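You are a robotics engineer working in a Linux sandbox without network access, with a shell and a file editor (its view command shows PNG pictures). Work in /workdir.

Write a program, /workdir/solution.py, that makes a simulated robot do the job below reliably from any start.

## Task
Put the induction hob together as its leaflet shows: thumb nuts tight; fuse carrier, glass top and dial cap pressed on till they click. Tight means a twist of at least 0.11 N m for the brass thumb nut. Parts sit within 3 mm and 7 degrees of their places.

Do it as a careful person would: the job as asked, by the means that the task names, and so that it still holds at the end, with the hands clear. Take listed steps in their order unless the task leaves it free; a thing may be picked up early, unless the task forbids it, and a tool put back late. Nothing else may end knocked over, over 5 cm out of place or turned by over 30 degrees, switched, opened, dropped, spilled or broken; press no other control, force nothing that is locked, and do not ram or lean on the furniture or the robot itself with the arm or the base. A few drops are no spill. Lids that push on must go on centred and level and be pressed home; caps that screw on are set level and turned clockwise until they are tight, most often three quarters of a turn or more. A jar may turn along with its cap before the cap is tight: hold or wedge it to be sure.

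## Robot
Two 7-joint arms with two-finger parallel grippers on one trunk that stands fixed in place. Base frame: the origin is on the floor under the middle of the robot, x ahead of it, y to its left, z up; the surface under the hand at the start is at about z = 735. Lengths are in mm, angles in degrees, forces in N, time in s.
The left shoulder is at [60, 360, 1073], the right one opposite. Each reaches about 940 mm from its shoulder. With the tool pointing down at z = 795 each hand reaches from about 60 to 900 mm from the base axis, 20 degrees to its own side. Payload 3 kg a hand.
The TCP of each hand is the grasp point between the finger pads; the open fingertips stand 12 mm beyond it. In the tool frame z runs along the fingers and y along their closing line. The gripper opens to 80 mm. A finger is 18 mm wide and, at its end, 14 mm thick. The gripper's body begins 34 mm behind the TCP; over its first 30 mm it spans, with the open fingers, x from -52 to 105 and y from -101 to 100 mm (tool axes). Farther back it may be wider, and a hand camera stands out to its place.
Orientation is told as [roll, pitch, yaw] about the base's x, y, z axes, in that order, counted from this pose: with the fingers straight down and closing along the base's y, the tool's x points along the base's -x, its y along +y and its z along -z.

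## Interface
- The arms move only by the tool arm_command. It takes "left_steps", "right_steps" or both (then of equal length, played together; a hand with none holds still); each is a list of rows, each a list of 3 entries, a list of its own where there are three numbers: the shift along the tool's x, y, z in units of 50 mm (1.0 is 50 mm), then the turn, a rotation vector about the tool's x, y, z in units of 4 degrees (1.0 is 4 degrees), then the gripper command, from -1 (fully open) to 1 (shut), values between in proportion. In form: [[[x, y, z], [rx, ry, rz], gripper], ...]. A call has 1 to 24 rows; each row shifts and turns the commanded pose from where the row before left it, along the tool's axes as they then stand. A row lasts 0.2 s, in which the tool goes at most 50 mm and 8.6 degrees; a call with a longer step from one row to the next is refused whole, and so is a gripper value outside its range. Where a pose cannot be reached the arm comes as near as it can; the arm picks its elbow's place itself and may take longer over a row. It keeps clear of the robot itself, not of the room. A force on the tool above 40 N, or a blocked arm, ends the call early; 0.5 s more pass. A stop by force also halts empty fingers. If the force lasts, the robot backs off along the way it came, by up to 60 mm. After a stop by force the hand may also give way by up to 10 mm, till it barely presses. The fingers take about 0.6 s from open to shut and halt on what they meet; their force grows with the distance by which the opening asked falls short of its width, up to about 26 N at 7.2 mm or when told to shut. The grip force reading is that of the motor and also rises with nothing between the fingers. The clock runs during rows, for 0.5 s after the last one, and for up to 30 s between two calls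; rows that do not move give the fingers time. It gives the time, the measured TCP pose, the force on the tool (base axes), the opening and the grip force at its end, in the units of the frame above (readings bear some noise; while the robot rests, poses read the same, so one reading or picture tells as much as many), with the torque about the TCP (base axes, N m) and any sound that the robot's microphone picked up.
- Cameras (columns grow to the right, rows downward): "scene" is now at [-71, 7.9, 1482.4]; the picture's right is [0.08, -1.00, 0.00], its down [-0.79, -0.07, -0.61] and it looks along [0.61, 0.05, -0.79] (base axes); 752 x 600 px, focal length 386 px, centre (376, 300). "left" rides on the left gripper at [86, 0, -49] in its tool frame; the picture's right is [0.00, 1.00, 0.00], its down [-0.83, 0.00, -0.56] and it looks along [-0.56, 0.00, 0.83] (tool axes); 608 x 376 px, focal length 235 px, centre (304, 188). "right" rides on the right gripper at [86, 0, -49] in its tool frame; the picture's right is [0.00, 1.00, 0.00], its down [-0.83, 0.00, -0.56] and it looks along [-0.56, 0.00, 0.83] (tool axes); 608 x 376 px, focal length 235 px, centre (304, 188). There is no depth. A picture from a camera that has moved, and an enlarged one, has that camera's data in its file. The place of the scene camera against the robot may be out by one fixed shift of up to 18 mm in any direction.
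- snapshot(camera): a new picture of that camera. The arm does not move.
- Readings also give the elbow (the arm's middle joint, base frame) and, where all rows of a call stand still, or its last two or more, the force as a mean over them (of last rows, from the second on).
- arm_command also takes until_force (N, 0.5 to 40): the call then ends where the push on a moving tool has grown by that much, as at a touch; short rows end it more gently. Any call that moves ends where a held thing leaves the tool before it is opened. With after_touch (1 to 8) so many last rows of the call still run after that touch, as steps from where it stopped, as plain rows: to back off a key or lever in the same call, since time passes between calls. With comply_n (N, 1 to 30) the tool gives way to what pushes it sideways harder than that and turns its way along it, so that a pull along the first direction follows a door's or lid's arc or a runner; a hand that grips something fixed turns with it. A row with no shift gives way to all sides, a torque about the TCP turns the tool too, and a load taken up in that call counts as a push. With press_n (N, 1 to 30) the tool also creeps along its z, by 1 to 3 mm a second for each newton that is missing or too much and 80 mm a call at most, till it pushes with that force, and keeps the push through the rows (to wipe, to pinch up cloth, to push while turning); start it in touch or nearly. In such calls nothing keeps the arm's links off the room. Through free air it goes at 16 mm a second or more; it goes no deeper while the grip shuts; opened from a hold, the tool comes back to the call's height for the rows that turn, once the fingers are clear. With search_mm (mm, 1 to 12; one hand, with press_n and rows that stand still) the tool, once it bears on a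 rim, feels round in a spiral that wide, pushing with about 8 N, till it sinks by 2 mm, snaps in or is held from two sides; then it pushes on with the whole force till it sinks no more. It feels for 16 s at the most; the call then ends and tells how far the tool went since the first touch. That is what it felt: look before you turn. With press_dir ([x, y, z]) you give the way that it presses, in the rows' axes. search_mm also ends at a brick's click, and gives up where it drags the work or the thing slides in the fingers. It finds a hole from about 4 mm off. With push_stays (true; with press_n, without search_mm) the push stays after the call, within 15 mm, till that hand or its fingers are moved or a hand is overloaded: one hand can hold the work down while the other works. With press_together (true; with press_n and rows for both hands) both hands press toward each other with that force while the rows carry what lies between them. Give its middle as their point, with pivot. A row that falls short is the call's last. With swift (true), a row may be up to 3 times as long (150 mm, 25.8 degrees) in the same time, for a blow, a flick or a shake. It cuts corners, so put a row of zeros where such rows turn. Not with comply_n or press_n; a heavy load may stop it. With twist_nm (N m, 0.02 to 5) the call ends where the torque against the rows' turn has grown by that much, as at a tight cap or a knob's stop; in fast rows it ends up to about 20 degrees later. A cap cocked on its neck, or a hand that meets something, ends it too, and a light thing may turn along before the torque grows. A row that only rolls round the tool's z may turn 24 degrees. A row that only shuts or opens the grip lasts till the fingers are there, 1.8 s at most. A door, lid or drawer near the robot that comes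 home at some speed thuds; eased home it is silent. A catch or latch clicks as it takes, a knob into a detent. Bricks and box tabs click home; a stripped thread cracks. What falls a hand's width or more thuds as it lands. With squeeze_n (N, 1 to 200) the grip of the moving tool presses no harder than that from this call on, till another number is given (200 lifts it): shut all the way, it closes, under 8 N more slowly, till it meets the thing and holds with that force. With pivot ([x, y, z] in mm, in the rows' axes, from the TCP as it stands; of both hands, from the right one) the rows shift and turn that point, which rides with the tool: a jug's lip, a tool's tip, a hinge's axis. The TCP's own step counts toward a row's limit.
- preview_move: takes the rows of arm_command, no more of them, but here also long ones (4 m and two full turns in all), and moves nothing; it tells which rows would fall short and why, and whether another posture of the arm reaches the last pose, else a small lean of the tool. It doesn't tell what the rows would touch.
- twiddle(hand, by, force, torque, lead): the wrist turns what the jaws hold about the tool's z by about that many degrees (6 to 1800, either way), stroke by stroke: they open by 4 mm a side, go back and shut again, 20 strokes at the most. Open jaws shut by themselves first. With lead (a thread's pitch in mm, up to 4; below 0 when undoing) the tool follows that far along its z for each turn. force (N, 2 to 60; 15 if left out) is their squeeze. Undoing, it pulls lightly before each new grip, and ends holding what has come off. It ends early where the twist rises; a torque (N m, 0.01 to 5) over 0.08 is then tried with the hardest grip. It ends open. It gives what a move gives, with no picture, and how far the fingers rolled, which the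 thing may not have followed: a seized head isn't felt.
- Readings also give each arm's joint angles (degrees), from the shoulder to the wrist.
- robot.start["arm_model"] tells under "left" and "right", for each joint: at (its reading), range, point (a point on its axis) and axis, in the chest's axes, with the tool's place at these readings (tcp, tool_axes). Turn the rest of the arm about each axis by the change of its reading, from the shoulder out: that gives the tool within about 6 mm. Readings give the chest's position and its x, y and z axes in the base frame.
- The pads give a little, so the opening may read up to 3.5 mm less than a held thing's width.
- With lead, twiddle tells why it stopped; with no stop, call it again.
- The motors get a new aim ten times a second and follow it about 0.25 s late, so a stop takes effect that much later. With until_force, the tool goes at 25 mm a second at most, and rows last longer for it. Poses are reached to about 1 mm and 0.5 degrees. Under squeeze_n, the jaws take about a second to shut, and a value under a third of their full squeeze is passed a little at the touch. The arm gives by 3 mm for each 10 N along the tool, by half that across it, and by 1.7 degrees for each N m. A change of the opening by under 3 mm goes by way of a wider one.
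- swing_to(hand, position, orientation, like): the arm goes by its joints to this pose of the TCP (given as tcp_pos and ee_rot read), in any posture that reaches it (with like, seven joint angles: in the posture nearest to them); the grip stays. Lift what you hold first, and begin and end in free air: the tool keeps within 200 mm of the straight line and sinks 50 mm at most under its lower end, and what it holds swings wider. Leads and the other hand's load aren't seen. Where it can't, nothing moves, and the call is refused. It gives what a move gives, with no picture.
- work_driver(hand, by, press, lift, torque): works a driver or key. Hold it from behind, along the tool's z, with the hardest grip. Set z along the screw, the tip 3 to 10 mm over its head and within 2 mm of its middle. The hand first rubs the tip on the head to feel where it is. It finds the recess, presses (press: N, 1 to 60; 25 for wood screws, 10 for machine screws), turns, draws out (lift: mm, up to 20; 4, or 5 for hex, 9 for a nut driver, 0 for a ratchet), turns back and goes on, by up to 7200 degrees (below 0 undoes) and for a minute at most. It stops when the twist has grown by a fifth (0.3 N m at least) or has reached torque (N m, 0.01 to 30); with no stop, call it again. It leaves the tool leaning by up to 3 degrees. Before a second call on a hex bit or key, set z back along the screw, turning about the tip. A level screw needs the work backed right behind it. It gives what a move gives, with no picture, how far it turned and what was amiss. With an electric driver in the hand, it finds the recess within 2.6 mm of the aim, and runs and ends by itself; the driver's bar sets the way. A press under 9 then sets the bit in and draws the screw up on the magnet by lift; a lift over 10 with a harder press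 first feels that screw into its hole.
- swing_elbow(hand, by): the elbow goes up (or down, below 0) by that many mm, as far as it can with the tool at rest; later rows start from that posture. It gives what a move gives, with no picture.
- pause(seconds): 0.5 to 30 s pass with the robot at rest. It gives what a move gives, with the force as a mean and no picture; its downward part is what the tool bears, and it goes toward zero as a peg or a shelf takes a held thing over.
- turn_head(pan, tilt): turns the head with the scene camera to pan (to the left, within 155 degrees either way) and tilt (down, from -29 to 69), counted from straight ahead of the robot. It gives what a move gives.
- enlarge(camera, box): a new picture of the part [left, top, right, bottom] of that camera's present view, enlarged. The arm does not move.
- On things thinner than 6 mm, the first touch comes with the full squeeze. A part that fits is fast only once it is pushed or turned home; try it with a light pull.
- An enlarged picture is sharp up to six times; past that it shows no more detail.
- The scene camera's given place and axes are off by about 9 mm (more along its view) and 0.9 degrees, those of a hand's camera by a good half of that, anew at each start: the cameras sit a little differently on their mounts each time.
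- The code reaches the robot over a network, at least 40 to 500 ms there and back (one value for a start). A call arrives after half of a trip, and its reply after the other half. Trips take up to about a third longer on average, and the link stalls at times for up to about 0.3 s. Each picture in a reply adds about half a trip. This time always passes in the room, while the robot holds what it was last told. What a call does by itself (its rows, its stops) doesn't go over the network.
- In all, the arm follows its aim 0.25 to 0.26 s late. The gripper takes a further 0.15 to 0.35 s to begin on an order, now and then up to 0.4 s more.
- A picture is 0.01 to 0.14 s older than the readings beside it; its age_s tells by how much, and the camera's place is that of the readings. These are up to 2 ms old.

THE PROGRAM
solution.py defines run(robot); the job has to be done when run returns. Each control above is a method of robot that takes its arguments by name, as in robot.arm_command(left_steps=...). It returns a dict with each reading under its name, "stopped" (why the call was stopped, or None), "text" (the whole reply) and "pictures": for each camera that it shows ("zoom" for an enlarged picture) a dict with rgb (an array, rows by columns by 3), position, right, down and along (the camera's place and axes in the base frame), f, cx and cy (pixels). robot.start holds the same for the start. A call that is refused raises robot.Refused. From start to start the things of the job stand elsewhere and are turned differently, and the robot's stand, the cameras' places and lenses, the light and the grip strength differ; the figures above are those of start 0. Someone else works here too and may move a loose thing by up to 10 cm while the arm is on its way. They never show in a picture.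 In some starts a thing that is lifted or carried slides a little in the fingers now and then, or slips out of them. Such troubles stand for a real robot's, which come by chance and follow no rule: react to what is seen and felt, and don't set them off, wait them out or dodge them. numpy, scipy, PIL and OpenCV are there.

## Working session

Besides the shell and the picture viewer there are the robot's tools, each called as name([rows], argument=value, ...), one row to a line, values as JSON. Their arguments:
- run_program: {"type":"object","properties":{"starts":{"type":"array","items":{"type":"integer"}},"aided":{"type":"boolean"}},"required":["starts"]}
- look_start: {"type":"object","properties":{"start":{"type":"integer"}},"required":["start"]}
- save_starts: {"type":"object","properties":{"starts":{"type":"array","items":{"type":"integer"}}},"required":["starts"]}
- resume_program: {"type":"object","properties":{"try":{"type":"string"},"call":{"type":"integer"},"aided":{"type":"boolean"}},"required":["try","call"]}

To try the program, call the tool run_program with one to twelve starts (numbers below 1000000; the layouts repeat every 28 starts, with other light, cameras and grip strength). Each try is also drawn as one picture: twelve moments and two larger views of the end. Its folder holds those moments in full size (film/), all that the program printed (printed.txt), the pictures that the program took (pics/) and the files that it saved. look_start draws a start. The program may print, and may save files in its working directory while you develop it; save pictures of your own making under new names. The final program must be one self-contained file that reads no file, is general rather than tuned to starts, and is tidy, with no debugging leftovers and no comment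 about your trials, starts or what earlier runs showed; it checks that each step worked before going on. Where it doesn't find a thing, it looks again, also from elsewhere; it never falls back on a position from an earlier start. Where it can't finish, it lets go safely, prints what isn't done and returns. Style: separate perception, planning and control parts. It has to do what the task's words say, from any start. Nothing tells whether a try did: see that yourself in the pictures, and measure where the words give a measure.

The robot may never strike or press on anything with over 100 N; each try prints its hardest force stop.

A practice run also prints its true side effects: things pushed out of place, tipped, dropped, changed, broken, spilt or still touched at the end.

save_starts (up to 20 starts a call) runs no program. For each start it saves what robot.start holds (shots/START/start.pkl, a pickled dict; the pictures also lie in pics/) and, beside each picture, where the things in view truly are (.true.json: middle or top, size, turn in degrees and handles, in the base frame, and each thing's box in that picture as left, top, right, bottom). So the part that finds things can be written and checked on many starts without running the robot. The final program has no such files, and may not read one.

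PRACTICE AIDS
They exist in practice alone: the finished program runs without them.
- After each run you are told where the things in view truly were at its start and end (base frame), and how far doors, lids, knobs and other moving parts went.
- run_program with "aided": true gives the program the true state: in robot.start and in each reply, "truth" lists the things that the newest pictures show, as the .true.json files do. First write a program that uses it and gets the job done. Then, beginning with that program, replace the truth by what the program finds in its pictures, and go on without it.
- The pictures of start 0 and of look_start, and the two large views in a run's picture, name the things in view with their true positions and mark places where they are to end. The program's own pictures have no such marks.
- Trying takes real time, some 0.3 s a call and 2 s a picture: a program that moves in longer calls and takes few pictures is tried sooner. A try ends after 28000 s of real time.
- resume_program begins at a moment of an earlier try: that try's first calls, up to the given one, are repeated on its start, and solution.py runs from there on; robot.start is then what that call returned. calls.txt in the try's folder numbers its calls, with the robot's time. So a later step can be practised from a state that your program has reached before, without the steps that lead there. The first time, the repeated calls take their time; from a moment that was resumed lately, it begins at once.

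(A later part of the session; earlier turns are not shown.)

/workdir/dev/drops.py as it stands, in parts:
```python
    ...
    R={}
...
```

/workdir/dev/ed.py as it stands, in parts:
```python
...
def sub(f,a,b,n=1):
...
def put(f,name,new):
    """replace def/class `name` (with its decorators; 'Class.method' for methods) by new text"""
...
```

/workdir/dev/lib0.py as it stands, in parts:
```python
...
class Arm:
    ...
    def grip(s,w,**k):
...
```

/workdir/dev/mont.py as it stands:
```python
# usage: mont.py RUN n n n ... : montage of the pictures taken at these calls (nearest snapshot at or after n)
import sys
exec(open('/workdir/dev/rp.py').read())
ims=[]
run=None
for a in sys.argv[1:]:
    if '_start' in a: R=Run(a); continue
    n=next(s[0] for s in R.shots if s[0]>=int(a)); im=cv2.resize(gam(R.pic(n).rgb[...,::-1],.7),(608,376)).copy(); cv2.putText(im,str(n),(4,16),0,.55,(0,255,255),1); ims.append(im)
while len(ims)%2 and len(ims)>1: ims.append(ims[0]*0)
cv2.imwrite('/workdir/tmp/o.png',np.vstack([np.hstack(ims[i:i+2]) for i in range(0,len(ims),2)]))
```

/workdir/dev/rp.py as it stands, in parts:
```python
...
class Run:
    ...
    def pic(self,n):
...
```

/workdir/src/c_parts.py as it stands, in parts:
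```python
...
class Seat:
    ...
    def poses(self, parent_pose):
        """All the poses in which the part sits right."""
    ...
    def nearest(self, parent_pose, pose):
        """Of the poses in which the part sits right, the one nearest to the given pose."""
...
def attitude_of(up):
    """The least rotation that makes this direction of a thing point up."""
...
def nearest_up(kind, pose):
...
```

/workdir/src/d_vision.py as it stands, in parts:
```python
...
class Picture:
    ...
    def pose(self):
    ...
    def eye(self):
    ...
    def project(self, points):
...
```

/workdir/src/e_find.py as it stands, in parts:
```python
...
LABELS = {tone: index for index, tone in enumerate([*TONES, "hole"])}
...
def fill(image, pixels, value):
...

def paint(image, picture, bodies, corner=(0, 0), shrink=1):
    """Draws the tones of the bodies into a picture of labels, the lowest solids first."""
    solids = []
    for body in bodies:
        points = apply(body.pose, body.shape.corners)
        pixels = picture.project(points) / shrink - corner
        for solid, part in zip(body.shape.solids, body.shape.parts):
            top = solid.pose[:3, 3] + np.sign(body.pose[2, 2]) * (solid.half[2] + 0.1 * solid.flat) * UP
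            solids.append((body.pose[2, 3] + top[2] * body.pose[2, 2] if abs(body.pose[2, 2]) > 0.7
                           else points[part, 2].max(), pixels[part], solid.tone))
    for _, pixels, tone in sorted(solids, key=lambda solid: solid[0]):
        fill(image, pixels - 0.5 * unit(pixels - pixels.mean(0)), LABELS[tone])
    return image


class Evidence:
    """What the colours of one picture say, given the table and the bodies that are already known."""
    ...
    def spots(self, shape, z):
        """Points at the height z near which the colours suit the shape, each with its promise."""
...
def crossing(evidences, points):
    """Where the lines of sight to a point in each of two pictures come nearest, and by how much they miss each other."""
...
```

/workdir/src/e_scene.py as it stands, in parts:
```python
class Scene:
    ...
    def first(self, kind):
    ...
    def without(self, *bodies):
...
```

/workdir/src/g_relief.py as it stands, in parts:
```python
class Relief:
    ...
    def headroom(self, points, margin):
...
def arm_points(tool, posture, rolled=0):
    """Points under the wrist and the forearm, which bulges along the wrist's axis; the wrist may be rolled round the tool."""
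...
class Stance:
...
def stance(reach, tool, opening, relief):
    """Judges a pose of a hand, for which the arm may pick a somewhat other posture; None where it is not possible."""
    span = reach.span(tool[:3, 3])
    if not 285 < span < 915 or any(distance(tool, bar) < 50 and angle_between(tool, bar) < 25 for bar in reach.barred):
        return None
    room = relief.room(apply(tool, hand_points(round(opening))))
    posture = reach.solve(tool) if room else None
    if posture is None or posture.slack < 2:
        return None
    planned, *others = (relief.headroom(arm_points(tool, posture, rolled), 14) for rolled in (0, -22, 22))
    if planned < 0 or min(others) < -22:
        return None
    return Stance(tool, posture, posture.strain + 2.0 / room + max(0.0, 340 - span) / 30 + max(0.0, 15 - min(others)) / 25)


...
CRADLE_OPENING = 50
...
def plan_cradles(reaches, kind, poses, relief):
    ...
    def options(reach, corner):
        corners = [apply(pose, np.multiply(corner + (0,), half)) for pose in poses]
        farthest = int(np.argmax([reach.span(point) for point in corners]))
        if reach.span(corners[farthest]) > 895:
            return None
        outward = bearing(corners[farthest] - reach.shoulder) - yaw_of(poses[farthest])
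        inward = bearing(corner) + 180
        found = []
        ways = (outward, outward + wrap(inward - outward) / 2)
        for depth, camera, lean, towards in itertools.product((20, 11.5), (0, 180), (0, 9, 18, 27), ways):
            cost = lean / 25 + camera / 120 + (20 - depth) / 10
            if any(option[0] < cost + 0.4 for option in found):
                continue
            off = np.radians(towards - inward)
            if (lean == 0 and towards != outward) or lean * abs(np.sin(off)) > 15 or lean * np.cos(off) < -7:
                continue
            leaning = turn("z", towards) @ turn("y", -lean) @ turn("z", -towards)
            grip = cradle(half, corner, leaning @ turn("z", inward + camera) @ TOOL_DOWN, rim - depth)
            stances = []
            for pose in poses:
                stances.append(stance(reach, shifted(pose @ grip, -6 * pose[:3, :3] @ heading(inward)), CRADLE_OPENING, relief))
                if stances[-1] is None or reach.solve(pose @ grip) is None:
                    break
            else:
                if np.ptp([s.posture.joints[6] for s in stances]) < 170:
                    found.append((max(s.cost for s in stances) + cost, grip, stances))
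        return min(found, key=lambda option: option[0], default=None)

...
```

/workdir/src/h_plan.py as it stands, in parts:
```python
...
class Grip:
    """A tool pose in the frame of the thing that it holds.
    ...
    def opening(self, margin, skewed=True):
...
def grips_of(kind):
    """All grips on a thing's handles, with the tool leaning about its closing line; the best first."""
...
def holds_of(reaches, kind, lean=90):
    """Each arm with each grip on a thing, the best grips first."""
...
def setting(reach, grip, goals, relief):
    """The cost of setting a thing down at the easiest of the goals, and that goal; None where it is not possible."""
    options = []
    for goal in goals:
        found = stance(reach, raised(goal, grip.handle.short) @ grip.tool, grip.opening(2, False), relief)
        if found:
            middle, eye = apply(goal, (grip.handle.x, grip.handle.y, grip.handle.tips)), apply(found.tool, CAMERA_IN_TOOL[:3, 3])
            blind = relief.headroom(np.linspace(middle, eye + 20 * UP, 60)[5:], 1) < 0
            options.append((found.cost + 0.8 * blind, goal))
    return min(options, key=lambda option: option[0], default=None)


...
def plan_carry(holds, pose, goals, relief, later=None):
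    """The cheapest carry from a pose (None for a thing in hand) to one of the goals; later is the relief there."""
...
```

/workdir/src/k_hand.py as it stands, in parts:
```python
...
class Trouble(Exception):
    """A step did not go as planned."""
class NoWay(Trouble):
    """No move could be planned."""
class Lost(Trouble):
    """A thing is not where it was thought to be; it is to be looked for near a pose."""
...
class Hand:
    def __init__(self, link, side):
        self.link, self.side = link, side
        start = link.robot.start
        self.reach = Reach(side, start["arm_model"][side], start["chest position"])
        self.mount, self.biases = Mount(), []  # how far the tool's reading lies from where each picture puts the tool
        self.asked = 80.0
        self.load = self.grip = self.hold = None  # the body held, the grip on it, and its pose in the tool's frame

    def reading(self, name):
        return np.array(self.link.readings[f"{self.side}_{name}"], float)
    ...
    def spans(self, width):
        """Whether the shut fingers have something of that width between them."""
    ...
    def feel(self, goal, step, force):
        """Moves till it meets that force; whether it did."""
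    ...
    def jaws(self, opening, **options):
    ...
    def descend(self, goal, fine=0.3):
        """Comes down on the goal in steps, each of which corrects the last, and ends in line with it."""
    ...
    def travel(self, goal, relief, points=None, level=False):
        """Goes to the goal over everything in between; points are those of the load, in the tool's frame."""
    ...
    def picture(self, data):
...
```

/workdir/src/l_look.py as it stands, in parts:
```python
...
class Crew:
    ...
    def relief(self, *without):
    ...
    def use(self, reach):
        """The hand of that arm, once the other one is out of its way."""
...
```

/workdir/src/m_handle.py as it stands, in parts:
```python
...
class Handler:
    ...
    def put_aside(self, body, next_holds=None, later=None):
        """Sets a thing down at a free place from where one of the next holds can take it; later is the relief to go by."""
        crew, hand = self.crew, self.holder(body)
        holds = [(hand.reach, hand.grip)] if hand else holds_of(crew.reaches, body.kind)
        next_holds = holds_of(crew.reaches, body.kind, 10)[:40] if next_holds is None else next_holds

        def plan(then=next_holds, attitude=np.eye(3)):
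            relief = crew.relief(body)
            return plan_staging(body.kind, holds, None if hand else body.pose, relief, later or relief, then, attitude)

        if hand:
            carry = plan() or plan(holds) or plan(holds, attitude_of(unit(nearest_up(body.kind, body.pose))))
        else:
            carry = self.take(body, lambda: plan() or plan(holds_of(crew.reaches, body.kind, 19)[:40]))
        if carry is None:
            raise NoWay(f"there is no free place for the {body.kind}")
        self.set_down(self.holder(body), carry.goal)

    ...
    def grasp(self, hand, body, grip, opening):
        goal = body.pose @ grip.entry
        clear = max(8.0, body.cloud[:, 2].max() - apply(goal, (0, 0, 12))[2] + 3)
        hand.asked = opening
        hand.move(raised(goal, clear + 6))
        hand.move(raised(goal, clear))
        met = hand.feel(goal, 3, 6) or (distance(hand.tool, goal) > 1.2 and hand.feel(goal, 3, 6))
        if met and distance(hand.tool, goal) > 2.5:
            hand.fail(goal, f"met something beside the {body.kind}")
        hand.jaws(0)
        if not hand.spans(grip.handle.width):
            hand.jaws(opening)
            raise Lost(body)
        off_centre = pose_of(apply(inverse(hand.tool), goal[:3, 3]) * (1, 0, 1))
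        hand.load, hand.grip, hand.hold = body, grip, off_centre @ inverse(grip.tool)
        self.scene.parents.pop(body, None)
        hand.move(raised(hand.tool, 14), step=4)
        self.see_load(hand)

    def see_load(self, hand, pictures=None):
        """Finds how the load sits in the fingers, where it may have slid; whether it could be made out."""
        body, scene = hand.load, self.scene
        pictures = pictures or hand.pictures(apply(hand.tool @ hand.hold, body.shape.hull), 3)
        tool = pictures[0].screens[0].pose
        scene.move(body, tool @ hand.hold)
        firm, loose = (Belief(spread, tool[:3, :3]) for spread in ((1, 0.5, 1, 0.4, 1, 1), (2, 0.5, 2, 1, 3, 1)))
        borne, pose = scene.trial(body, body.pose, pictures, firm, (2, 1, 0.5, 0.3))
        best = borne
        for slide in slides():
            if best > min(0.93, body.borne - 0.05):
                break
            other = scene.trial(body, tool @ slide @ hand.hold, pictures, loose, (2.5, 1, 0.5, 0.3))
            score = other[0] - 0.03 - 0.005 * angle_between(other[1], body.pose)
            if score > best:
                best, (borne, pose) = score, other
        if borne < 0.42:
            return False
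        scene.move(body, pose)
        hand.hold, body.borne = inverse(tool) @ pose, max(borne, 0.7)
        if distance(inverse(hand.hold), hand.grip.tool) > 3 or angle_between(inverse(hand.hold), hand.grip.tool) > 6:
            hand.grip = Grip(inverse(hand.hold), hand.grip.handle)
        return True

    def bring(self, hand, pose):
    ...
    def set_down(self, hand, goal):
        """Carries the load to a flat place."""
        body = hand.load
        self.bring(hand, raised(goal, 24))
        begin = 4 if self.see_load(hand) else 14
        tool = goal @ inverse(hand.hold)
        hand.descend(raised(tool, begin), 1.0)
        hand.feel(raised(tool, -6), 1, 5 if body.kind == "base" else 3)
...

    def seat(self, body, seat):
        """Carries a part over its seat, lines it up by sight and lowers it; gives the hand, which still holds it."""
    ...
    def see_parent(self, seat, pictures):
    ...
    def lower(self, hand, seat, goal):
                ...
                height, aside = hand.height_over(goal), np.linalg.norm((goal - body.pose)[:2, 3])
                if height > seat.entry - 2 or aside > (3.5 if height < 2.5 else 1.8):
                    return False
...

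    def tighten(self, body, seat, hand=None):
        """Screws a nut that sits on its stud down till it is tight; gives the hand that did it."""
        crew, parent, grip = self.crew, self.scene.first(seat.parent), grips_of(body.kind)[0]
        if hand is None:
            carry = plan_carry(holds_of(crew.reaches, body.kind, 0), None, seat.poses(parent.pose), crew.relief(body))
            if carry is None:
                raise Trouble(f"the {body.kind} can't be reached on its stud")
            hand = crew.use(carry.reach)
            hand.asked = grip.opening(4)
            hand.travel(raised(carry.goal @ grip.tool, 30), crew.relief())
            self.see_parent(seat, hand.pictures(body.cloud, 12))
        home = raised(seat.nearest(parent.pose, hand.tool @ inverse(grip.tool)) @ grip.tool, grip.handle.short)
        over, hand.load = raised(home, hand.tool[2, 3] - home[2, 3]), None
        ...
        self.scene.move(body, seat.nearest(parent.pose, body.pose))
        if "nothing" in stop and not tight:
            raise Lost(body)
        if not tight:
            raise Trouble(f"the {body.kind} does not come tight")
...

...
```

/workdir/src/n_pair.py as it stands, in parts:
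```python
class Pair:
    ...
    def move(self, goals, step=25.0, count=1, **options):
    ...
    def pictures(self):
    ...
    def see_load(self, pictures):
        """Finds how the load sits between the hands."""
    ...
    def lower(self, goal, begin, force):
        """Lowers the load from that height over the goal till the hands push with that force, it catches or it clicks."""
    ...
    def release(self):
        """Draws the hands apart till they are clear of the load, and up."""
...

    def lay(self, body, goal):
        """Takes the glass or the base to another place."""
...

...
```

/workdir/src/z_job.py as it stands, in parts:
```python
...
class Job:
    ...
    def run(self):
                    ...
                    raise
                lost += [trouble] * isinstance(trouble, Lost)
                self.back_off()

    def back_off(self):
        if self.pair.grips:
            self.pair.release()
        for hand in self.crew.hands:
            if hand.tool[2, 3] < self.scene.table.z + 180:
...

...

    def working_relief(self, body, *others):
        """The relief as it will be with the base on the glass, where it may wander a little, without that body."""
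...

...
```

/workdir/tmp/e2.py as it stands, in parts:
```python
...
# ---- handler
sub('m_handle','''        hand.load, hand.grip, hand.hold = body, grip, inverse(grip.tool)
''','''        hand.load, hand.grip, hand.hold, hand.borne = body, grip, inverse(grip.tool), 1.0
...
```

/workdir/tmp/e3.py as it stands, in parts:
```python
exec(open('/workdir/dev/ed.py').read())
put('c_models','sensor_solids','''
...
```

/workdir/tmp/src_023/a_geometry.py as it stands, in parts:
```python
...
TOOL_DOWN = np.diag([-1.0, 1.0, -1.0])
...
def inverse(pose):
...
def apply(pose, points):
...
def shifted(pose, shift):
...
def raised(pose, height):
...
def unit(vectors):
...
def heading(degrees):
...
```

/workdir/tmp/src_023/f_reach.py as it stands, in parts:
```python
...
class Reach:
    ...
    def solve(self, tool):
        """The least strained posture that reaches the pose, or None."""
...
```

```bash
cd /workdir && cat src/d_vision.py
```

```text
# ======================================================================================
# Perception: pictures, and the fitting of shapes to their edges
# ======================================================================================

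@dataclass(eq=False)
class Body:
    """A thing at a pose."""
    kind: str
    pose: np.ndarray
    shape: Shape = None
    borne: float = 1.0  # how well the last pictures bore that pose out

    def __post_init__(self):
        self.shape = self.shape or SHAPES[self.kind]

    @property
    def centre(self):
        return apply(self.pose, self.shape.centre)

    @property
    def cloud(self):
        return apply(self.pose, self.shape.cloud)

    def hides(self, points, eye):
        back = inverse(self.pose)
        way, start = eye - points, self.centre - points
        share = np.clip((start * way).sum(1) / (way * way).sum(1), 0, 1)
        near = np.linalg.norm(start - share[:, None] * way, axis=1) < self.shape.radius
        hidden = np.zeros(len(points), bool)
        if near.any():
            hidden[near] = self.shape.hides(apply(back, points[near]), apply(back, eye))
        return hidden


@dataclass(eq=False)
class Mount:
    """How a camera really sits, against the place that its pictures state, and the table's colour as it sees it."""
    offset: np.ndarray = field(default_factory=lambda: np.eye(4))
    table: np.ndarray = None


class Picture:
    def __init__(self, data, mount, screens=()):
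        """Screens are bodies that move with the camera and hide things from it: the fingers."""
        self.rgb = np.ascontiguousarray(data["rgb"])
        axes = Rotation.from_matrix(np.array([data["right"], data["down"], data["along"]]).T).as_matrix()
        self.stated = pose_of(data["position"], axes)
        self.focal, self.middle = data["f"], np.array([data["cx"], data["cy"]]) - 0.5
        self.mount, self.screens = mount, list(screens)
        self._slopes = None

    @property
    def pose(self):
        return self.stated @ self.mount.offset

    @property
    def eye(self):
        return self.pose[:3, 3]

    def project(self, points):
        local = apply(inverse(self.pose), points)
        return self.middle + self.focal * local[..., :2] / np.maximum(local[..., 2:], 1.0)

    def on_plane(self, pixels, z):
        flat = (np.asarray(pixels, float) - self.middle) / self.focal
        rays = np.concatenate([flat, np.ones_like(flat[..., :1])], -1) @ self.pose[:3, :3].T
        return self.eye + rays * ((z - self.eye[2]) / np.minimum(rays[..., 2:], -1e-3))

    def holds(self, pixels, margin=2):
        size = np.array(self.rgb.shape[1::-1])
        return np.all((pixels > margin) & (pixels < size - 1 - margin), axis=-1)

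    def shows(self, points, others=()):
        seen = self.holds(self.project(points))
        for body in itertools.chain(self.screens, others):
            seen[seen] = ~body.hides(points[seen], self.eye)
        return seen

    @property
    def slopes(self):
        """Colour gradients along columns and rows, with the shadows lifted."""
        if self._slopes is None:
            smooth = cv2.GaussianBlur(np.sqrt(self.rgb.astype(np.float32) + 12) * 16, (0, 0), 0.8)
            self._slopes = [cv2.Scharr(smooth, cv2.CV_32F, dx, 1 - dx, scale=1 / 32) for dx in (1, 0)]
        return self._slopes


def sample(image, pixels, fill=0):
    pixels = pixels.astype(np.float32)
    return cv2.remap(image, pixels[..., 0], pixels[..., 1], cv2.INTER_LINEAR, borderValue=fill)


class EdgeMatch:
    """The visible edge points of a body in one picture, each with the picture's edges across it."""

    def __init__(self, body, picture, others, reach):
        self.body, self.picture = body, picture
        local, tangent, weight, owner = body.shape.outline(apply(inverse(body.pose), picture.eye))
        points = apply(body.pose, local)
        pixels = picture.project(points)
        along = picture.project(apply(body.pose, local + 0.1 * tangent)) - pixels
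        self.whole = weight.sum()
        depth = apply(inverse(picture.pose), points)[:, 2]
        scale = np.maximum(depth, 1.0) / picture.focal
        slant = np.linalg.norm(along, axis=1) * scale / 0.1
        seen = picture.shows(points, [b for b in others if b is not body]) & (slant > 0.25)
        self.local, self.pixels, self.scale, self.owner = local[seen], pixels[seen], scale[seen], owner[seen]
        self.weight = weight[seen] * np.minimum(slant[seen], 1.0)
        self.tangent = unit(along[seen])
        self.normal = self.tangent[:, ::-1] * (1, -1)
        self.offsets, self.strength = self._find(reach) if seen.any() else (np.zeros((0, 1)), np.zeros((0, 1)))

    def _find(self, reach):
        span = int(np.ceil(reach / np.median(self.scale))) + 3
        steps = np.arange(-span, span + 1.0)
        grid = self.pixels[:, None] + steps[:, None] * self.normal[:, None]
        gx, gy = (sum(sample(image, grid + t * self.tangent[:, None]) for t in (-1.5, 0, 1.5)) / 3
                  for image in self.picture.slopes)
        across, along = (np.sqrt(((gx * way[:, :1, None] + gy * way[:, 1:, None]) ** 2).mean(2))
                         for way in (self.normal, self.tangent))
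        before, here, after = across[:, :-2], across[:, 1:-1], across[:, 2:]
        peak = (here >= before) & (here > after) & (here > 0.9) & (along[:, 1:-1] < 0.55 * here)
        fine = 0.5 * (before - after) / np.minimum(before - 2 * here + after, -1e-6)
        return steps[1:-1] + np.where(peak, fine, 0), np.where(peak, here / (here + 4.0), 0)

    def misses(self, reach):
        """For each point: how far the likeliest edge is off (mm), and how much that counts."""
        moved = ((self.picture.project(apply(self.body.pose, self.local)) - self.pixels) * self.normal).sum(1)
        miss = (self.offsets - moved[:, None]) * self.scale[:, None]
        width = np.maximum(0.6 * reach, 0.9 * self.scale)[:, None]
        liking = self.strength * np.exp(-0.5 * (miss / width) ** 2)
        rows, best = np.arange(len(miss)), liking.argmax(1)
        return miss[rows, best], liking[rows, best]

    def jacobians(self):
        """Change of the misses with a small shift and turn of the body, and of the camera."""
        camera = self.picture.pose
        world = apply(self.body.pose, self.local)
        seen = apply(inverse(camera), world)
        by_seen = np.c_[self.normal, -(self.normal * seen[:, :2]).sum(1) / seen[:, 2]]
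        by_world = by_seen @ camera[:3, :3].T
        return (np.c_[by_world, np.cross(world - self.body.pose[:3, 3], by_world)],
                -np.c_[by_seen, np.cross(seen, by_seen)])


@dataclass
class Belief:
    """What is known of a pose before the fit: its spread (mm, degrees) along and about given axes."""
    spread: tuple
    axes: np.ndarray = field(default_factory=lambda: np.eye(3))

    @property
    def root(self):
        spread = np.array(self.spread, float) * np.repeat([1, np.pi / 180], 3)
        return np.kron(np.eye(2), self.axes.T) / spread[:, None]


LYING = Belief((20, 20, 0.05, 0.03, 0.03, 20))
PROPPED = Belief((20, 20, 20, 20, 20, 20))
NUDGED = Belief((4, 4, 0.02, 0.01, 0.01, 3))
SEATED = Belief((0.7, 0.7, 0.02, 0.01, 0.01, 0.5))
FIXED = Belief((0.01,) * 6)
MOUNTED = Belief((5, 5, 8, 0.6, 0.6, 0.6))


@dataclass
class Support:
    """How much of a body's outline is in view, and the share of that which the pictures bear out."""
    seen: float
    borne: float


def fit(beliefs, pictures, others=(), reaches=(2.0, 1.0, 0.5, 0.35), mounts=(), mounted=MOUNTED):
    """Moves the bodies (and the given camera mounts) till their edges lie on those of the pictures."""
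    bodies = list(beliefs)
    slot = {item: slice(6 * k, 6 * k + 6) for k, item in enumerate([*bodies, *mounts])}
    first = {body: body.pose for body in bodies}
    others = [*bodies, *(b for b in others if b not in beliefs)]
    for reach in reaches:
        matches = [EdgeMatch(b, p, others, 1.5 * reach) for b in bodies for p in pictures]
        for _ in range(4):
            normal, pull = np.zeros((6 * len(slot),) * 2), np.zeros(6 * len(slot))
            for match in matches:
                miss, liking = match.misses(reach)
                rows = np.zeros((len(miss), len(pull)))
                rows[:, slot[match.body]], by_camera = match.jacobians()
                if match.picture.mount in slot:
                    rows[:, slot[match.picture.mount]] = by_camera
                weight = liking * match.weight / (0.3 ** 2 + match.scale ** 2)
                normal += rows.T @ (rows * weight[:, None])
                pull += rows.T @ (weight * miss)
            for item, at in slot.items():
                now, then, root = ((item.pose, first[item], beliefs[item].root) if item in beliefs
                                   else (item.offset, np.eye(4), mounted.root))
                strayed = np.r_[now[:3, 3] - then[:3, 3], to_rotvec(now[:3, :3] @ then[:3, :3].T)]
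                normal[at, at] += root.T @ root
                pull[at] -= root.T @ root @ strayed
                if item in beliefs and SYMMETRY.get(item.kind) == 0:
                    normal[at, at][3:, 3:] += 1e8 * np.outer(now[:3, 2], now[:3, 2])
            step = np.linalg.solve(normal, pull)
            for item, at in slot.items():
                shift, rotation = step[at][:3], from_rotvec(step[at][3:])
                if item in beliefs:
                    item.pose = pose_of(item.pose[:3, 3] + shift, rotation @ item.pose[:3, :3])
                else:
                    item.offset = item.offset @ pose_of(shift, rotation)
    return {body: support([m for m in matches if m.body is body]) for body in bodies}


def support(matches):
    borne = sum((m.weight * (m.misses(0.7)[1] > 0.14)).sum() for m in matches)
    seen = sum(m.weight.sum() for m in matches)
    return Support(seen / max(sum(m.whole for m in matches), 1e-6), borne / max(seen, 1e-6))


def calibrate_on_fingers(picture):
    """A first estimate of a hand camera's mount, from where it sees the hand's own fingers."""
    fingers, picture.screens = picture.screens, []
    tried = []
    for start in itertools.product((-4, 4), (-4, 4), (-11, 0, 11)):
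        picture.mount.offset = pose_of(start)
        result = fit({fingers[0]: FIXED}, [picture], reaches=(5, 2.5, 1), mounts=[picture.mount],
                     mounted=Belief((5, 5, 8, 0.02, 0.02, 0.1)))
        tried.append((result[fingers[0]].borne, picture.mount.offset))
    picture.mount.offset, picture.screens = max(tried, key=lambda item: item[0])[1], fingers


def calibrate_on_glass(glass, base, pictures, others, mounts):
    """Fits the mounts together with the glass and the base, beginning with the ring, which can't be mistaken.

    Their heights stay as stated unless the pictures clearly say otherwise.
    """
    ring, stated = Body("ring", glass.pose), [glass.pose[2, 3], base.pose[2, 3]]
    fit({ring: Belief((20, 20, 0.02, 0.01, 0.01, 0.01))}, pictures, [], (24, 12, 6, 3), mounts)
    glass.pose = ring.pose
    fit(dict.fromkeys((glass, base), Belief((20, 20, 3, 0.1, 0.1, 5))), pictures, others, (8, 4, 2, 0.8), mounts)
    if abs(glass.pose[2, 3] - stated[0]) < 3:
        for body, z in zip((glass, base), stated):
            body.pose = flat_pose(*body.pose[:2, 3], z, yaw_of(body.pose))
        fit(dict.fromkeys((glass, base), Belief((5, 5, 0.005, 0.01, 0.01, 2))), pictures, others, (2, 1, 0.8), mounts)
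```

```bash
cd /workdir && cat > tmp/e1.py <<'EOF'
exec(open('/workdir/dev/ed.py').read())
sub('g_relief','''                stances.append(stance(reach, shifted(pose @ grip, -6 * pose[:3, :3] @ heading(inward)), CRADLE_OPENING, relief))
                if stances[-1] is None or reach.solve(pose @ grip) is None:
                    break
''','''                wide = stance(reach, shifted(pose @ grip, -6 * pose[:3, :3] @ heading(inward)), CRADLE_OPENING, relief)
                tight = wide and reach.solve(pose @ grip)
                if not tight or tight.slack < 4:
                    break
                stances.append(replace(wide, cost=wide.cost + max(0.0, tight.strain - wide.posture.strain)))
''')
sub('g_relief','''    planned, *others = (relief.headroom(arm_points(tool, posture, rolled), 14) for rolled in (0, -22, 22))
    if planned < 0 or min(others) < -22:
''','''    rolls, least = ((-22, 22), -22) if posture.joints[5] > 8 else ((-60, -30, 30, 60), 0)
    planned, *others = (relief.headroom(arm_points(tool, posture, rolled), 14) for rolled in (0, *rolls))
    if planned < 0 or min(others) < least:
''')
sub('h_plan','''            options.append((found.cost + 0.8 * blind, goal))''','''            options += [(found.cost + 0.8 * blind, goal)] * (grip.lean < 20 or not blind)''')
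sub('z_job','''                lost += [trouble] * isinstance(trouble, Lost)
''','''                lost += [trouble] * isinstance(trouble, Lost)
                for reach in self.crew.reaches if isinstance(trouble, NoWay) else ():
                    reach.barred.clear()
''')
sub('z_job','''            self.pair.release()
        for hand''','''            self.pair.abandon()
        for hand''')
sub('n_pair','''    def lay(self''','''    def abandon(self):
        """Sets the load down where it is, if it is still held, and lets go."""
        body = self.body
        if self.squeeze > 5:
            drop = max(0.0, self.crew.relief(body).headroom(apply(body.pose, body.shape.skin * (1, 1, 0)), 0))
            self.lower(raised(body.pose, -drop), drop, -2)
        self.release()

    def lay(self''')
# nut
sub('m_handle','''        crew, parent, grip = self.crew, self.scene.first(seat.parent), grips_of(body.kind)[0]
        if hand is None:
            carry = plan_carry(holds_of(crew.reaches, body.kind, 0), None, seat.poses(parent.pose), crew.relief(body))
            if carry is None:
                raise Trouble(f"the {body.kind} can't be reached on its stud")
            hand = crew.use(carry.reach)
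            hand.asked = grip.opening(4)
            hand.travel(raised(carry.goal @ grip.tool, 30), crew.relief())
            self.see_parent(seat, hand.pictures(body.cloud, 12))
''','''        crew, parent, grip = self.crew, self.scene.first(seat.parent), grips_of(body.kind)[0]
        hand = hand or self.come_to_nut(body, seat, grip)
''')
sub('m_handle','''        if "nothing" in stop and not tight:
            raise Lost(body)
''','')
sub('m_handle','''    def tighten(self''','''    def come_to_nut(self, body, seat, grip):
        """Shuts a hand on a nut that is already on its stud; gives that hand."""
        crew, parent = self.crew, self.scene.first(seat.parent)
        carry = plan_carry(holds_of(crew.reaches, body.kind, 0), None, seat.poses(parent.pose), crew.relief(body))
        if carry is None:
            raise NoWay(f"the {body.kind} can't be reached on its stud")
        hand = crew.use(carry.reach)
        hand.asked = grip.opening(4)
        hand.travel(raised(carry.goal @ grip.tool, 30), crew.relief())
        self.see_parent(seat, hand.pictures(body.cloud, 12))
        home = raised(seat.nearest(parent.pose, carry.goal) @ grip.tool, grip.handle.short)
        hand.move(raised(home, 16))
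        hand.feel(home, 3, 6)
        hand.jaws(0)
        if not hand.spans(grip.handle.width):
            hand.jaws(grip.opening(4))
            raise Lost(body)
        return hand

    def tighten(self''')
# unseen loads
sub('m_handle','''        if borne < 0.42:
            return False
        scene.move(body, pose)''','''        hand.sees_load = borne > 0.42
        if not hand.sees_load:
            return
        scene.move(body, pose)''')
sub('m_handle','''            hand.grip = Grip(inverse(hand.hold), hand.grip.handle)
        return True
''','''            hand.grip = Grip(inverse(hand.hold), hand.grip.handle)
''')
sub('m_handle','''where it may have slid; whether it could be made out."""''','''where it may have slid."""''')
sub('m_handle','''        begin = 4 if self.see_load(hand) else 14
        tool = goal @ inverse(hand.hold)
        hand.descend(raised(tool, begin), 1.0)''','''        self.see_load(hand)
        tool = goal @ inverse(hand.hold)
        hand.descend(raised(tool, 4 if hand.sees_load else 14), 1.0)''')
sub('m_handle','''if height > seat.entry - 2 or aside > (3.5 if height < 2.5 else 1.8):''','''if height > seat.entry - 2 or (hand.sees_load and aside > (3.5 if height < 2.5 else 1.8)):''')
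sub('k_hand','''and its pose in the tool's frame
''','''and its pose in the tool's frame
        self.sees_load = False
''')
sub('m_handle','''            carry = plan() or plan(holds) or plan(holds, attitude_of(unit(nearest_up(body.kind, body.pose))))
''','''            lying, hanging = attitude_of(unit(nearest_up(body.kind, body.pose))), TOOL_DOWN @ hand.hold[:3, :3]
            carry = plan() or plan(holds) or plan(holds, lying) or plan(holds, hanging)
''')
EOF
python3 tmp/e1.py && grep -n "find_again\|TROUBLE" runs/025_start50/log.txt | cut -c1-200 | head -20; python3 dev/mont.py 025_start50 716 719 722 725 729 733 2>&1 | tail -3
```

```text
25:[104 221s] TROUBLE there is no free place for the nut @ clear_round_glass:2873 clear_crowded:2850 clear_away:2845 put_aside:2365
95:[213 409s] TROUBLE the sensor is not where it was @ clear_away:2845 put_aside:2363 take:2407 confirm:2233
96:[214 411s] find_again sensor [392. -40. 744.]
98:[218 422s] find_again -> 346.2 7.6 735.0 -0.0 0.0 -0.0 vs truth [0.2 0.6 0.5] yaw -0.0 tilt 0
283:[574 938s] TROUBLE the grille has slid in the fingers @ mount:2902 seat:2491 lower:2527 line_up:2508
346:[713 1145s] TROUBLE the coil is not where it was @ seat:2485 bring:2459 travel:2064 play:2003 check_load:2011
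347:[714 1147s] find_again coil [630. 143. 874.]
357:[759 1219s] TROUBLE the coil is not to be found @ _run_code:88 <module>:74 run:3081 run:2795 find_again:2274
358:[759 1219s] find_again coil [630. 143. 874.]
367:[796 1283s] TROUBLE the coil is not to be found @ _run_code:88 <module>:74 run:3081 run:2795 find_again:2274
376:[812 1310s] TROUBLE the coil is not where it was @ mount:2902 seat:2488 line_up:2505 see_parent:2516
381:[827 1327s] TROUBLE the sensor is not where it was @ empty_hands:2816 put_aside:2366 set_down:2479 confirm:2233
382:[828 1330s] find_again sensor [724. 132. 744.]
384:[830 1333s] find_again -> 721.9 144.1 735.0 -0.0 0.0 0.0 vs truth [-1.1  2.1 -0.5] yaw 0.0 tilt 61
385:[830 1333s] find_again coil [758. 283. 758.]
396:[871 1407s] TROUBLE the coil is not to be found @ _run_code:88 <module>:74 run:3081 run:2795 find_again:2274
```

View /workdir/tmp/o.png

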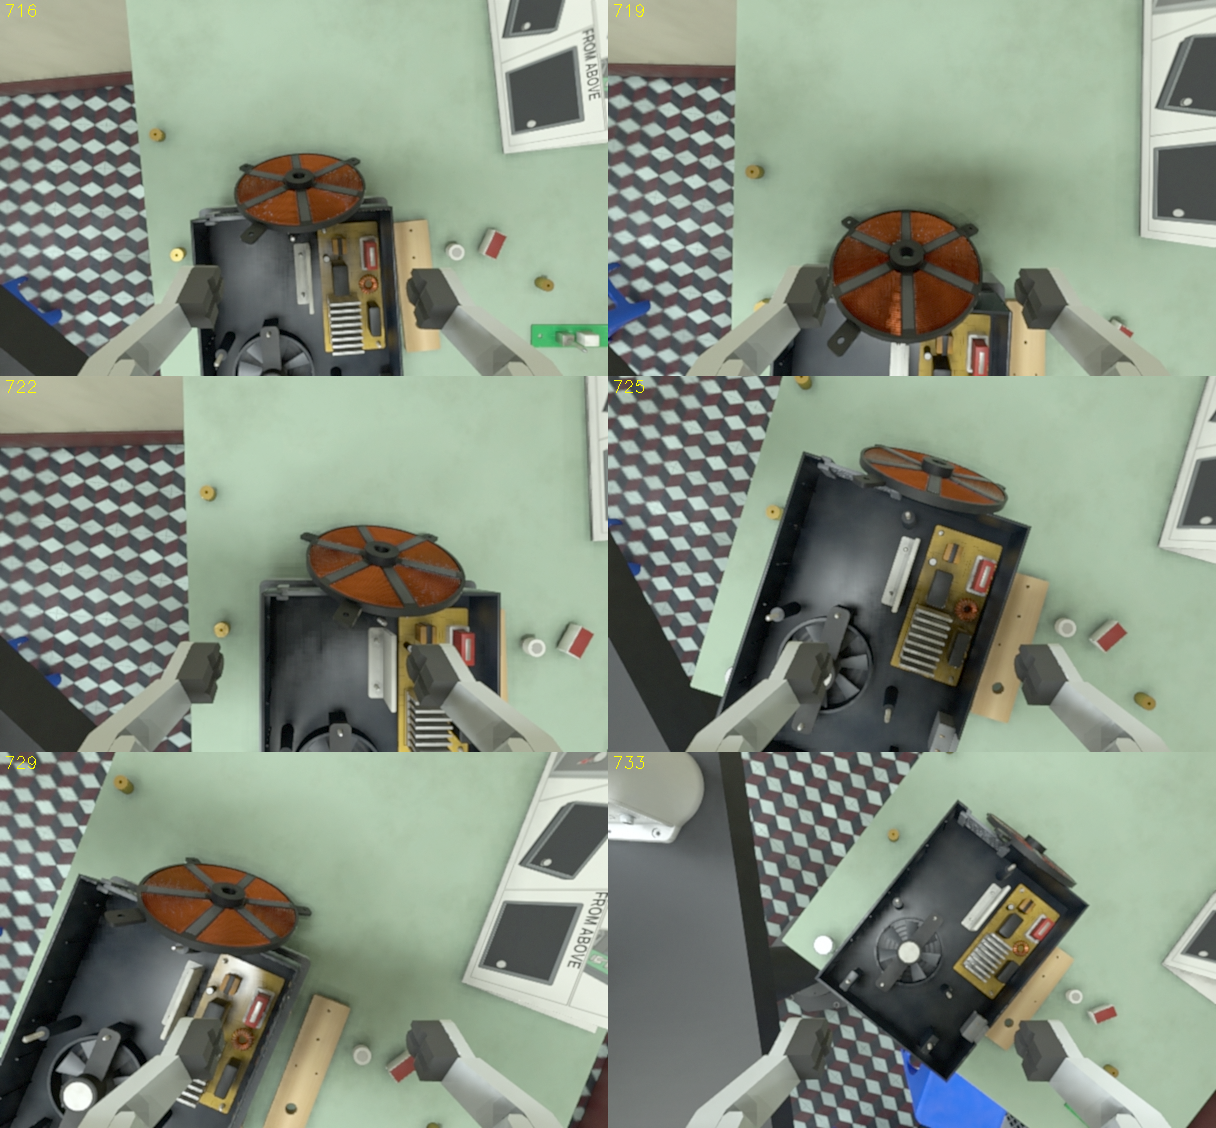

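```bash
cd /workdir && cat > tmp/p1.py <<'EOF'
exec(open('/workdir/dev/rp.py').read())
R=Run('025_start50','s_07inle.json'); sc=R.scene; body=sc.first('coil'); known=sc.without(body); shape=body.shape
print(shape.radius,shape.tones,shape.centre, sc.first('base').pose[:3,3])
for ns in((716,719),(716,722),(716,725),(716,729)):
    ev=[Evidence(R.pic(n),sc.table,known) for n in ns]
    S=[e.spots(shape,sc.table.z+60) for e in ev]
    for e,s in zip(ev,S): print(e.picture.n,e.picture.eye.round(),[(round(float(a),2),e.picture.project(p).round().tolist()) for a,p in s])
    for (a,p),(b,q) in itertools.product(*S):
        m,d=crossing(ev,(p,q))
        if d<60: print('   ',round(float(min(a,b)),2),m.round(),round(d,1))
EOF
python3 tmp/p1.py; grep -i "coil" runs/025_start50/printed.txt | head; grep -n "def coil" -A22 src/c_models.py
```

```text
109.22508881630463 ['copper', 'dark'] [-3.04 -9.82  8.5 ] [492.74  40.26 794.2 ]
716 [ 627.  148. 1087.] [(0.24, [300.0, 190.0])]
719 [ 685.  206. 1047.] [(0.3, [297.0, 275.0])]
    0.24 [622. 148. 823.] 1.4
716 [ 627.  148. 1087.] [(0.24, [300.0, 190.0])]
722 [ 568.  209. 1048.] [(0.23, [385.0, 198.0])]
    0.23 [619. 145. 818.] 8.2
716 [ 627.  148. 1087.] [(0.24, [300.0, 190.0])]
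725 [ 564.   83. 1048.] []
716 [ 627.  148. 1087.] [(0.24, [300.0, 190.0])]
729 [ 685.   87. 1049.] [(0.23, [220.0, 154.0])]
    0.23 [622. 148. 816.] 0.4
77:def coil_solids():
78-    solids = [rod(0, 0, 78, 0, 8, "dark", 0.5), disc(0, 0, 74.8, 8, "copper"),
79-              rod(0, 0, 17, 8, 17, "dark"), disc(0, 0, 7.5, 17)]
80-    for angle in EARS:
81-        solids += [box(76, 101, -8, 8, 0, 4, "dark", frame=flat_pose(0, 0, 0, angle)),
82-                   disc(*92 * heading(angle)[:2], 2.4, 4)]
83-    return solids + [box(17, 75, -6.3, 6.3, 8, 8.3, "dark", 0, flat_pose(0, 0, 0, 60 * k)) for k in range(6)]
84-
85-
86-def sensor_solids():
87-    return [rod(0, 0, 11, 9, 16.4, "white"), rod(0, 0, 7, 2.6, 9, "white"), rod(0, 0, 5.8, 0, 2.6, "white"),
88-            disc(0, 0, 6.9, 17, "metal")]
89-
90-
91-def nut_solids():
92-    return [rod(0, 0, 9, 0, 12, "brass"), disc(0, 0, 2.3, 12)]
93-
94-
95-def key_board_solids():
96-    return [box(-17, 17, -85, 85, 0, 2, "green", 0), box(-8, 8, -18, 2, 2, 13, "white", 0.8),
97-            box(-8, 8, -50, -34, 2, 13, "metal"), rod(0, -42, 3, 13, 34.5, "metal", 1.5),
98-            disc(0, 60, 3, 2), disc(0, -72, 3, 2), disc(0, 44, 1.7, 2), disc(0, 16, 1.7, 2)]
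99-
```

```bash
cd /workdir && cat > tmp/e2.py <<'EOF'
exec(open('/workdir/dev/ed.py').read())
put('e_find','paint','''
def paint(image, picture, bodies, corner=(0, 0), shrink=1):
    """Draws the tones of the bodies into a picture of labels, the lowest solids first."""
    solids = []
    for body in bodies:
        points = apply(body.pose, body.shape.corners)
        pixels = picture.project(points) / shrink - corner
        facing = body.pose[:3, 2] @ unit(picture.eye - body.centre)
        for solid, part in zip(body.shape.solids, body.shape.parts):
            top = body.pose[2, 3] + np.sign(facing) * solid.pose[2, 3] + solid.half[2] + 0.1 * solid.flat
            solids.append((top if abs(facing) > 0.25 else points[part, 2].max(), pixels[part], solid.tone))
    for _, pixels, tone in sorted(solids, key=lambda solid: solid[0]):
        fill(image, pixels - 0.5 * unit(pixels - pixels.mean(0)), LABELS[tone])
    return image
''')
EOF
python3 tmp/e2.py; python3 dev/prop.py 025_start50 s_07inle.json coil 716,719 716,722 716,729 719,729 722,729
```

```text
025_start50 (716, 719) base 91 [np.float64(0.51), np.float64(0.46), np.float64(0.44), np.float64(0.46), np.float64(0.46), np.float64(0.47)] (array([631.1, 161.8, 793. ]), 55, 154) 6.0 s
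025_start50 (716, 722) base 94 [np.float64(0.5), np.float64(0.46), np.float64(0.44), np.float64(0.46), np.float64(0.46), np.float64(0.47)] (array([631.3, 161.5, 793.7]), 55, 154) 5.0 s
025_start50 (716, 729) base 93 [np.float64(0.49), np.float64(0.46), np.float64(0.44), np.float64(0.44), np.float64(0.46), np.float64(0.47)] (array([631.6, 162.1, 794.5]), 56, 154) 7.5 s
025_start50 (719, 729) base 119 [np.float64(0.52), np.float64(0.48), np.float64(0.45), np.float64(0.46), np.float64(0.47), np.float64(0.48)] (array([631.6, 162.4, 794.3]), 56, 154) 6.0 s
025_start50 (722, 729) base 170 [np.float64(0.51), np.float64(0.47), np.float64(0.45), np.float64(0.45), np.float64(0.46), np.float64(0.47)] (array([631.2, 162.1, 794.4]), 56, 154) 6.6 s
```

```bash
cd /workdir && python3 dev/prop.py 025_start48 s_07inle.json coil 478,481 478,484 2>&1 | sed 's/np.float64//g'; python3 dev/prop.py 024_start44 s_08coil.json sensor 619,621 621,630 630,632 2>&1| sed 's/np.float64//g'; python3 dev/drops.py 025 | cut -c1-200; python3 dev/drops.py 024 | cut -c1-200
```

```text
025_start48 (478, 481) base 91 [(0.48), (0.43), (0.43), (0.43), (0.44), (0.43)] (array([552.5, 177.1, 841.5]), 7, -88) 5.8 s
025_start48 (478, 484) base 94 [(0.52), (0.45), (0.46), (0.45), (0.46), (0.45)] (array([552.8, 177.3, 841. ]), 6, -88) 7.5 s
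024_start44 (619, 621) base 140 [(0.43)] (array([575.1,  55.3, 849.5]), 60, 2) 1.9 s
024_start44 (621, 630) base 140 [(0.27)] (array([575.1,  56.9, 852. ]), 60, 3) 1.6 s
024_start44 (630, 632) base 89 [(0.29)] (array([575.5,  54.6, 850. ]), 58, -17) 2.1 s
start43 582 coil lean 0 t since grip 4.3 rows 24 from [754. 298. 770.] to [733. 262. 880.] [ 0. -0. 30.] w 33.3 gf 43.8 stopped in row 10 (left hand): the held thing left the tool; ['heard: thud']
start46 727 nut lean 28 t since grip 8.1 rows 4 from [759. 370. 887.] to [760. 364. 808.] [ -1.  30. -61.] w 16.7 gf 42.8 stopped in row 4 (left hand): the force on the tool passed i []
start48 475 coil lean 0 t since grip 7.4 rows 24 from [760. 379. 771.] to [568. 155. 890.] [   0.   -0. -149.] w 33.3 gf 41.7 stopped in row 24 (left hand): the held thing left the tool; []
start48 619 sensor lean 0 t since grip 5.7 rows 11 from [ 794. -150.  769.] to [ 721. -128.  781.] [0. 0. 0.] w 20.6 gf 42.3 stopped in row 7 (right hand): the held thing left the tool; []
start49 201 main board lean 0 t since grip 3.9 rows 14 from [ 644. -146.  771.] to [ 640. -114.  880.] [-0.  0. 45.] w 17.6 gf 33.0 stopped in row 7 (right hand): the held thing left the tool; []
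start49 615 key board lean 0 t since grip 3.7 rows 24 from [ 818. -221.  764.] to [ 815. -218.  895.] [  0.  -0. -42.] w 15.1 gf 33.2 stopped in row 7 (right hand): the held thing left the tool; []
start50 713 coil lean 0 t since grip 6.0 rows 23 from [751. 276. 771.] to [629. 133. 887.] [   0.    0. -140.] w 33.4 gf 22.3 stopped in row 17 (left hand): the held thing left the tool; []
start51 490 fuse lean 0 t since grip 5.2 rows 16 from [706. 336. 769.] to [670. 225. 878.] [  0.   0. -22.] w 29.2 gf 31.7 stopped in row 12 (left hand): the held thing left the tool; ['heard: thud']
start51 666 coil lean 28 t since grip 5.8 rows 21 from [917. 276. 771.] to [804. 317. 796.] [  -2.   19. -124.] w 33.4 gf 31.5 stopped in row 17 (left hand): the held thing left the tool; []
start35 196 base lean 0 t since grip 7.8 rows 18 from [673. 349. 770.] to [632. 270. 833.] [  0.  -0. -79.] w 2.4 gf 37.6 stopped in row 8 (left hand): the held thing left the tool;  []
start35 564 coil lean 19 t since grip 7.5 rows 24 from [862. 194. 772.] to [684. 134. 886.] [  0. -19. -15.] w 33.2 gf 38.1 stopped in row 15 (left hand): the held thing left the tool; ['heard: thud']
start37 613 coil lean 0 t since grip 5.2 rows 24 from [ 841. -274.  769.] to [ 762. -196.  879.] [ -0.  -0. 147.] w 33.4 gf 35.9 stopped in row 11 (right hand): the held thing left the tool ['heard: t
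start39 424 coil lean 0 t since grip 7.4 rows 24 from [751. 281. 771.] to [690. 199. 893.] [  0.  -0. -21.] w 33.2 gf 33.7 stopped in row 16 (left hand): the held thing left the tool; []
start42 467 sink lean 0 t since grip 3.7 rows 24 from [748. 410. 782.] to [741. 386. 889.] [ 0. -0. 19.] w 33.1 gf 21.8 stopped in row 7 (left hand): the held thing left the tool;  []
start42 528 sink lean 0 t since grip 5.2 rows 24 from [748. 417. 781.] to [683. 252. 890.] [  7.   7. -61.] w 33.6 gf 21.9 stopped in row 15 (left hand): the held thing left the tool; ['heard: thud']
start42 667 coil lean 19 t since grip 19.0 rows 19 from [528. 149. 928.] to [707. 304. 873.] [  0. -19.  -4.] w 33.6 gf 21.8 stopped in row 16 (left hand): the held thing left the tool; ['heard: thud'
start44 615 sensor lean 0 t since grip 6.9 rows 17 from [784. -80. 771.] to [560.  57. 888.] [-0.  0. 90.] w 19.2 gf 43.0 stopped in row 17 (right hand): the held thing left the tool []
```

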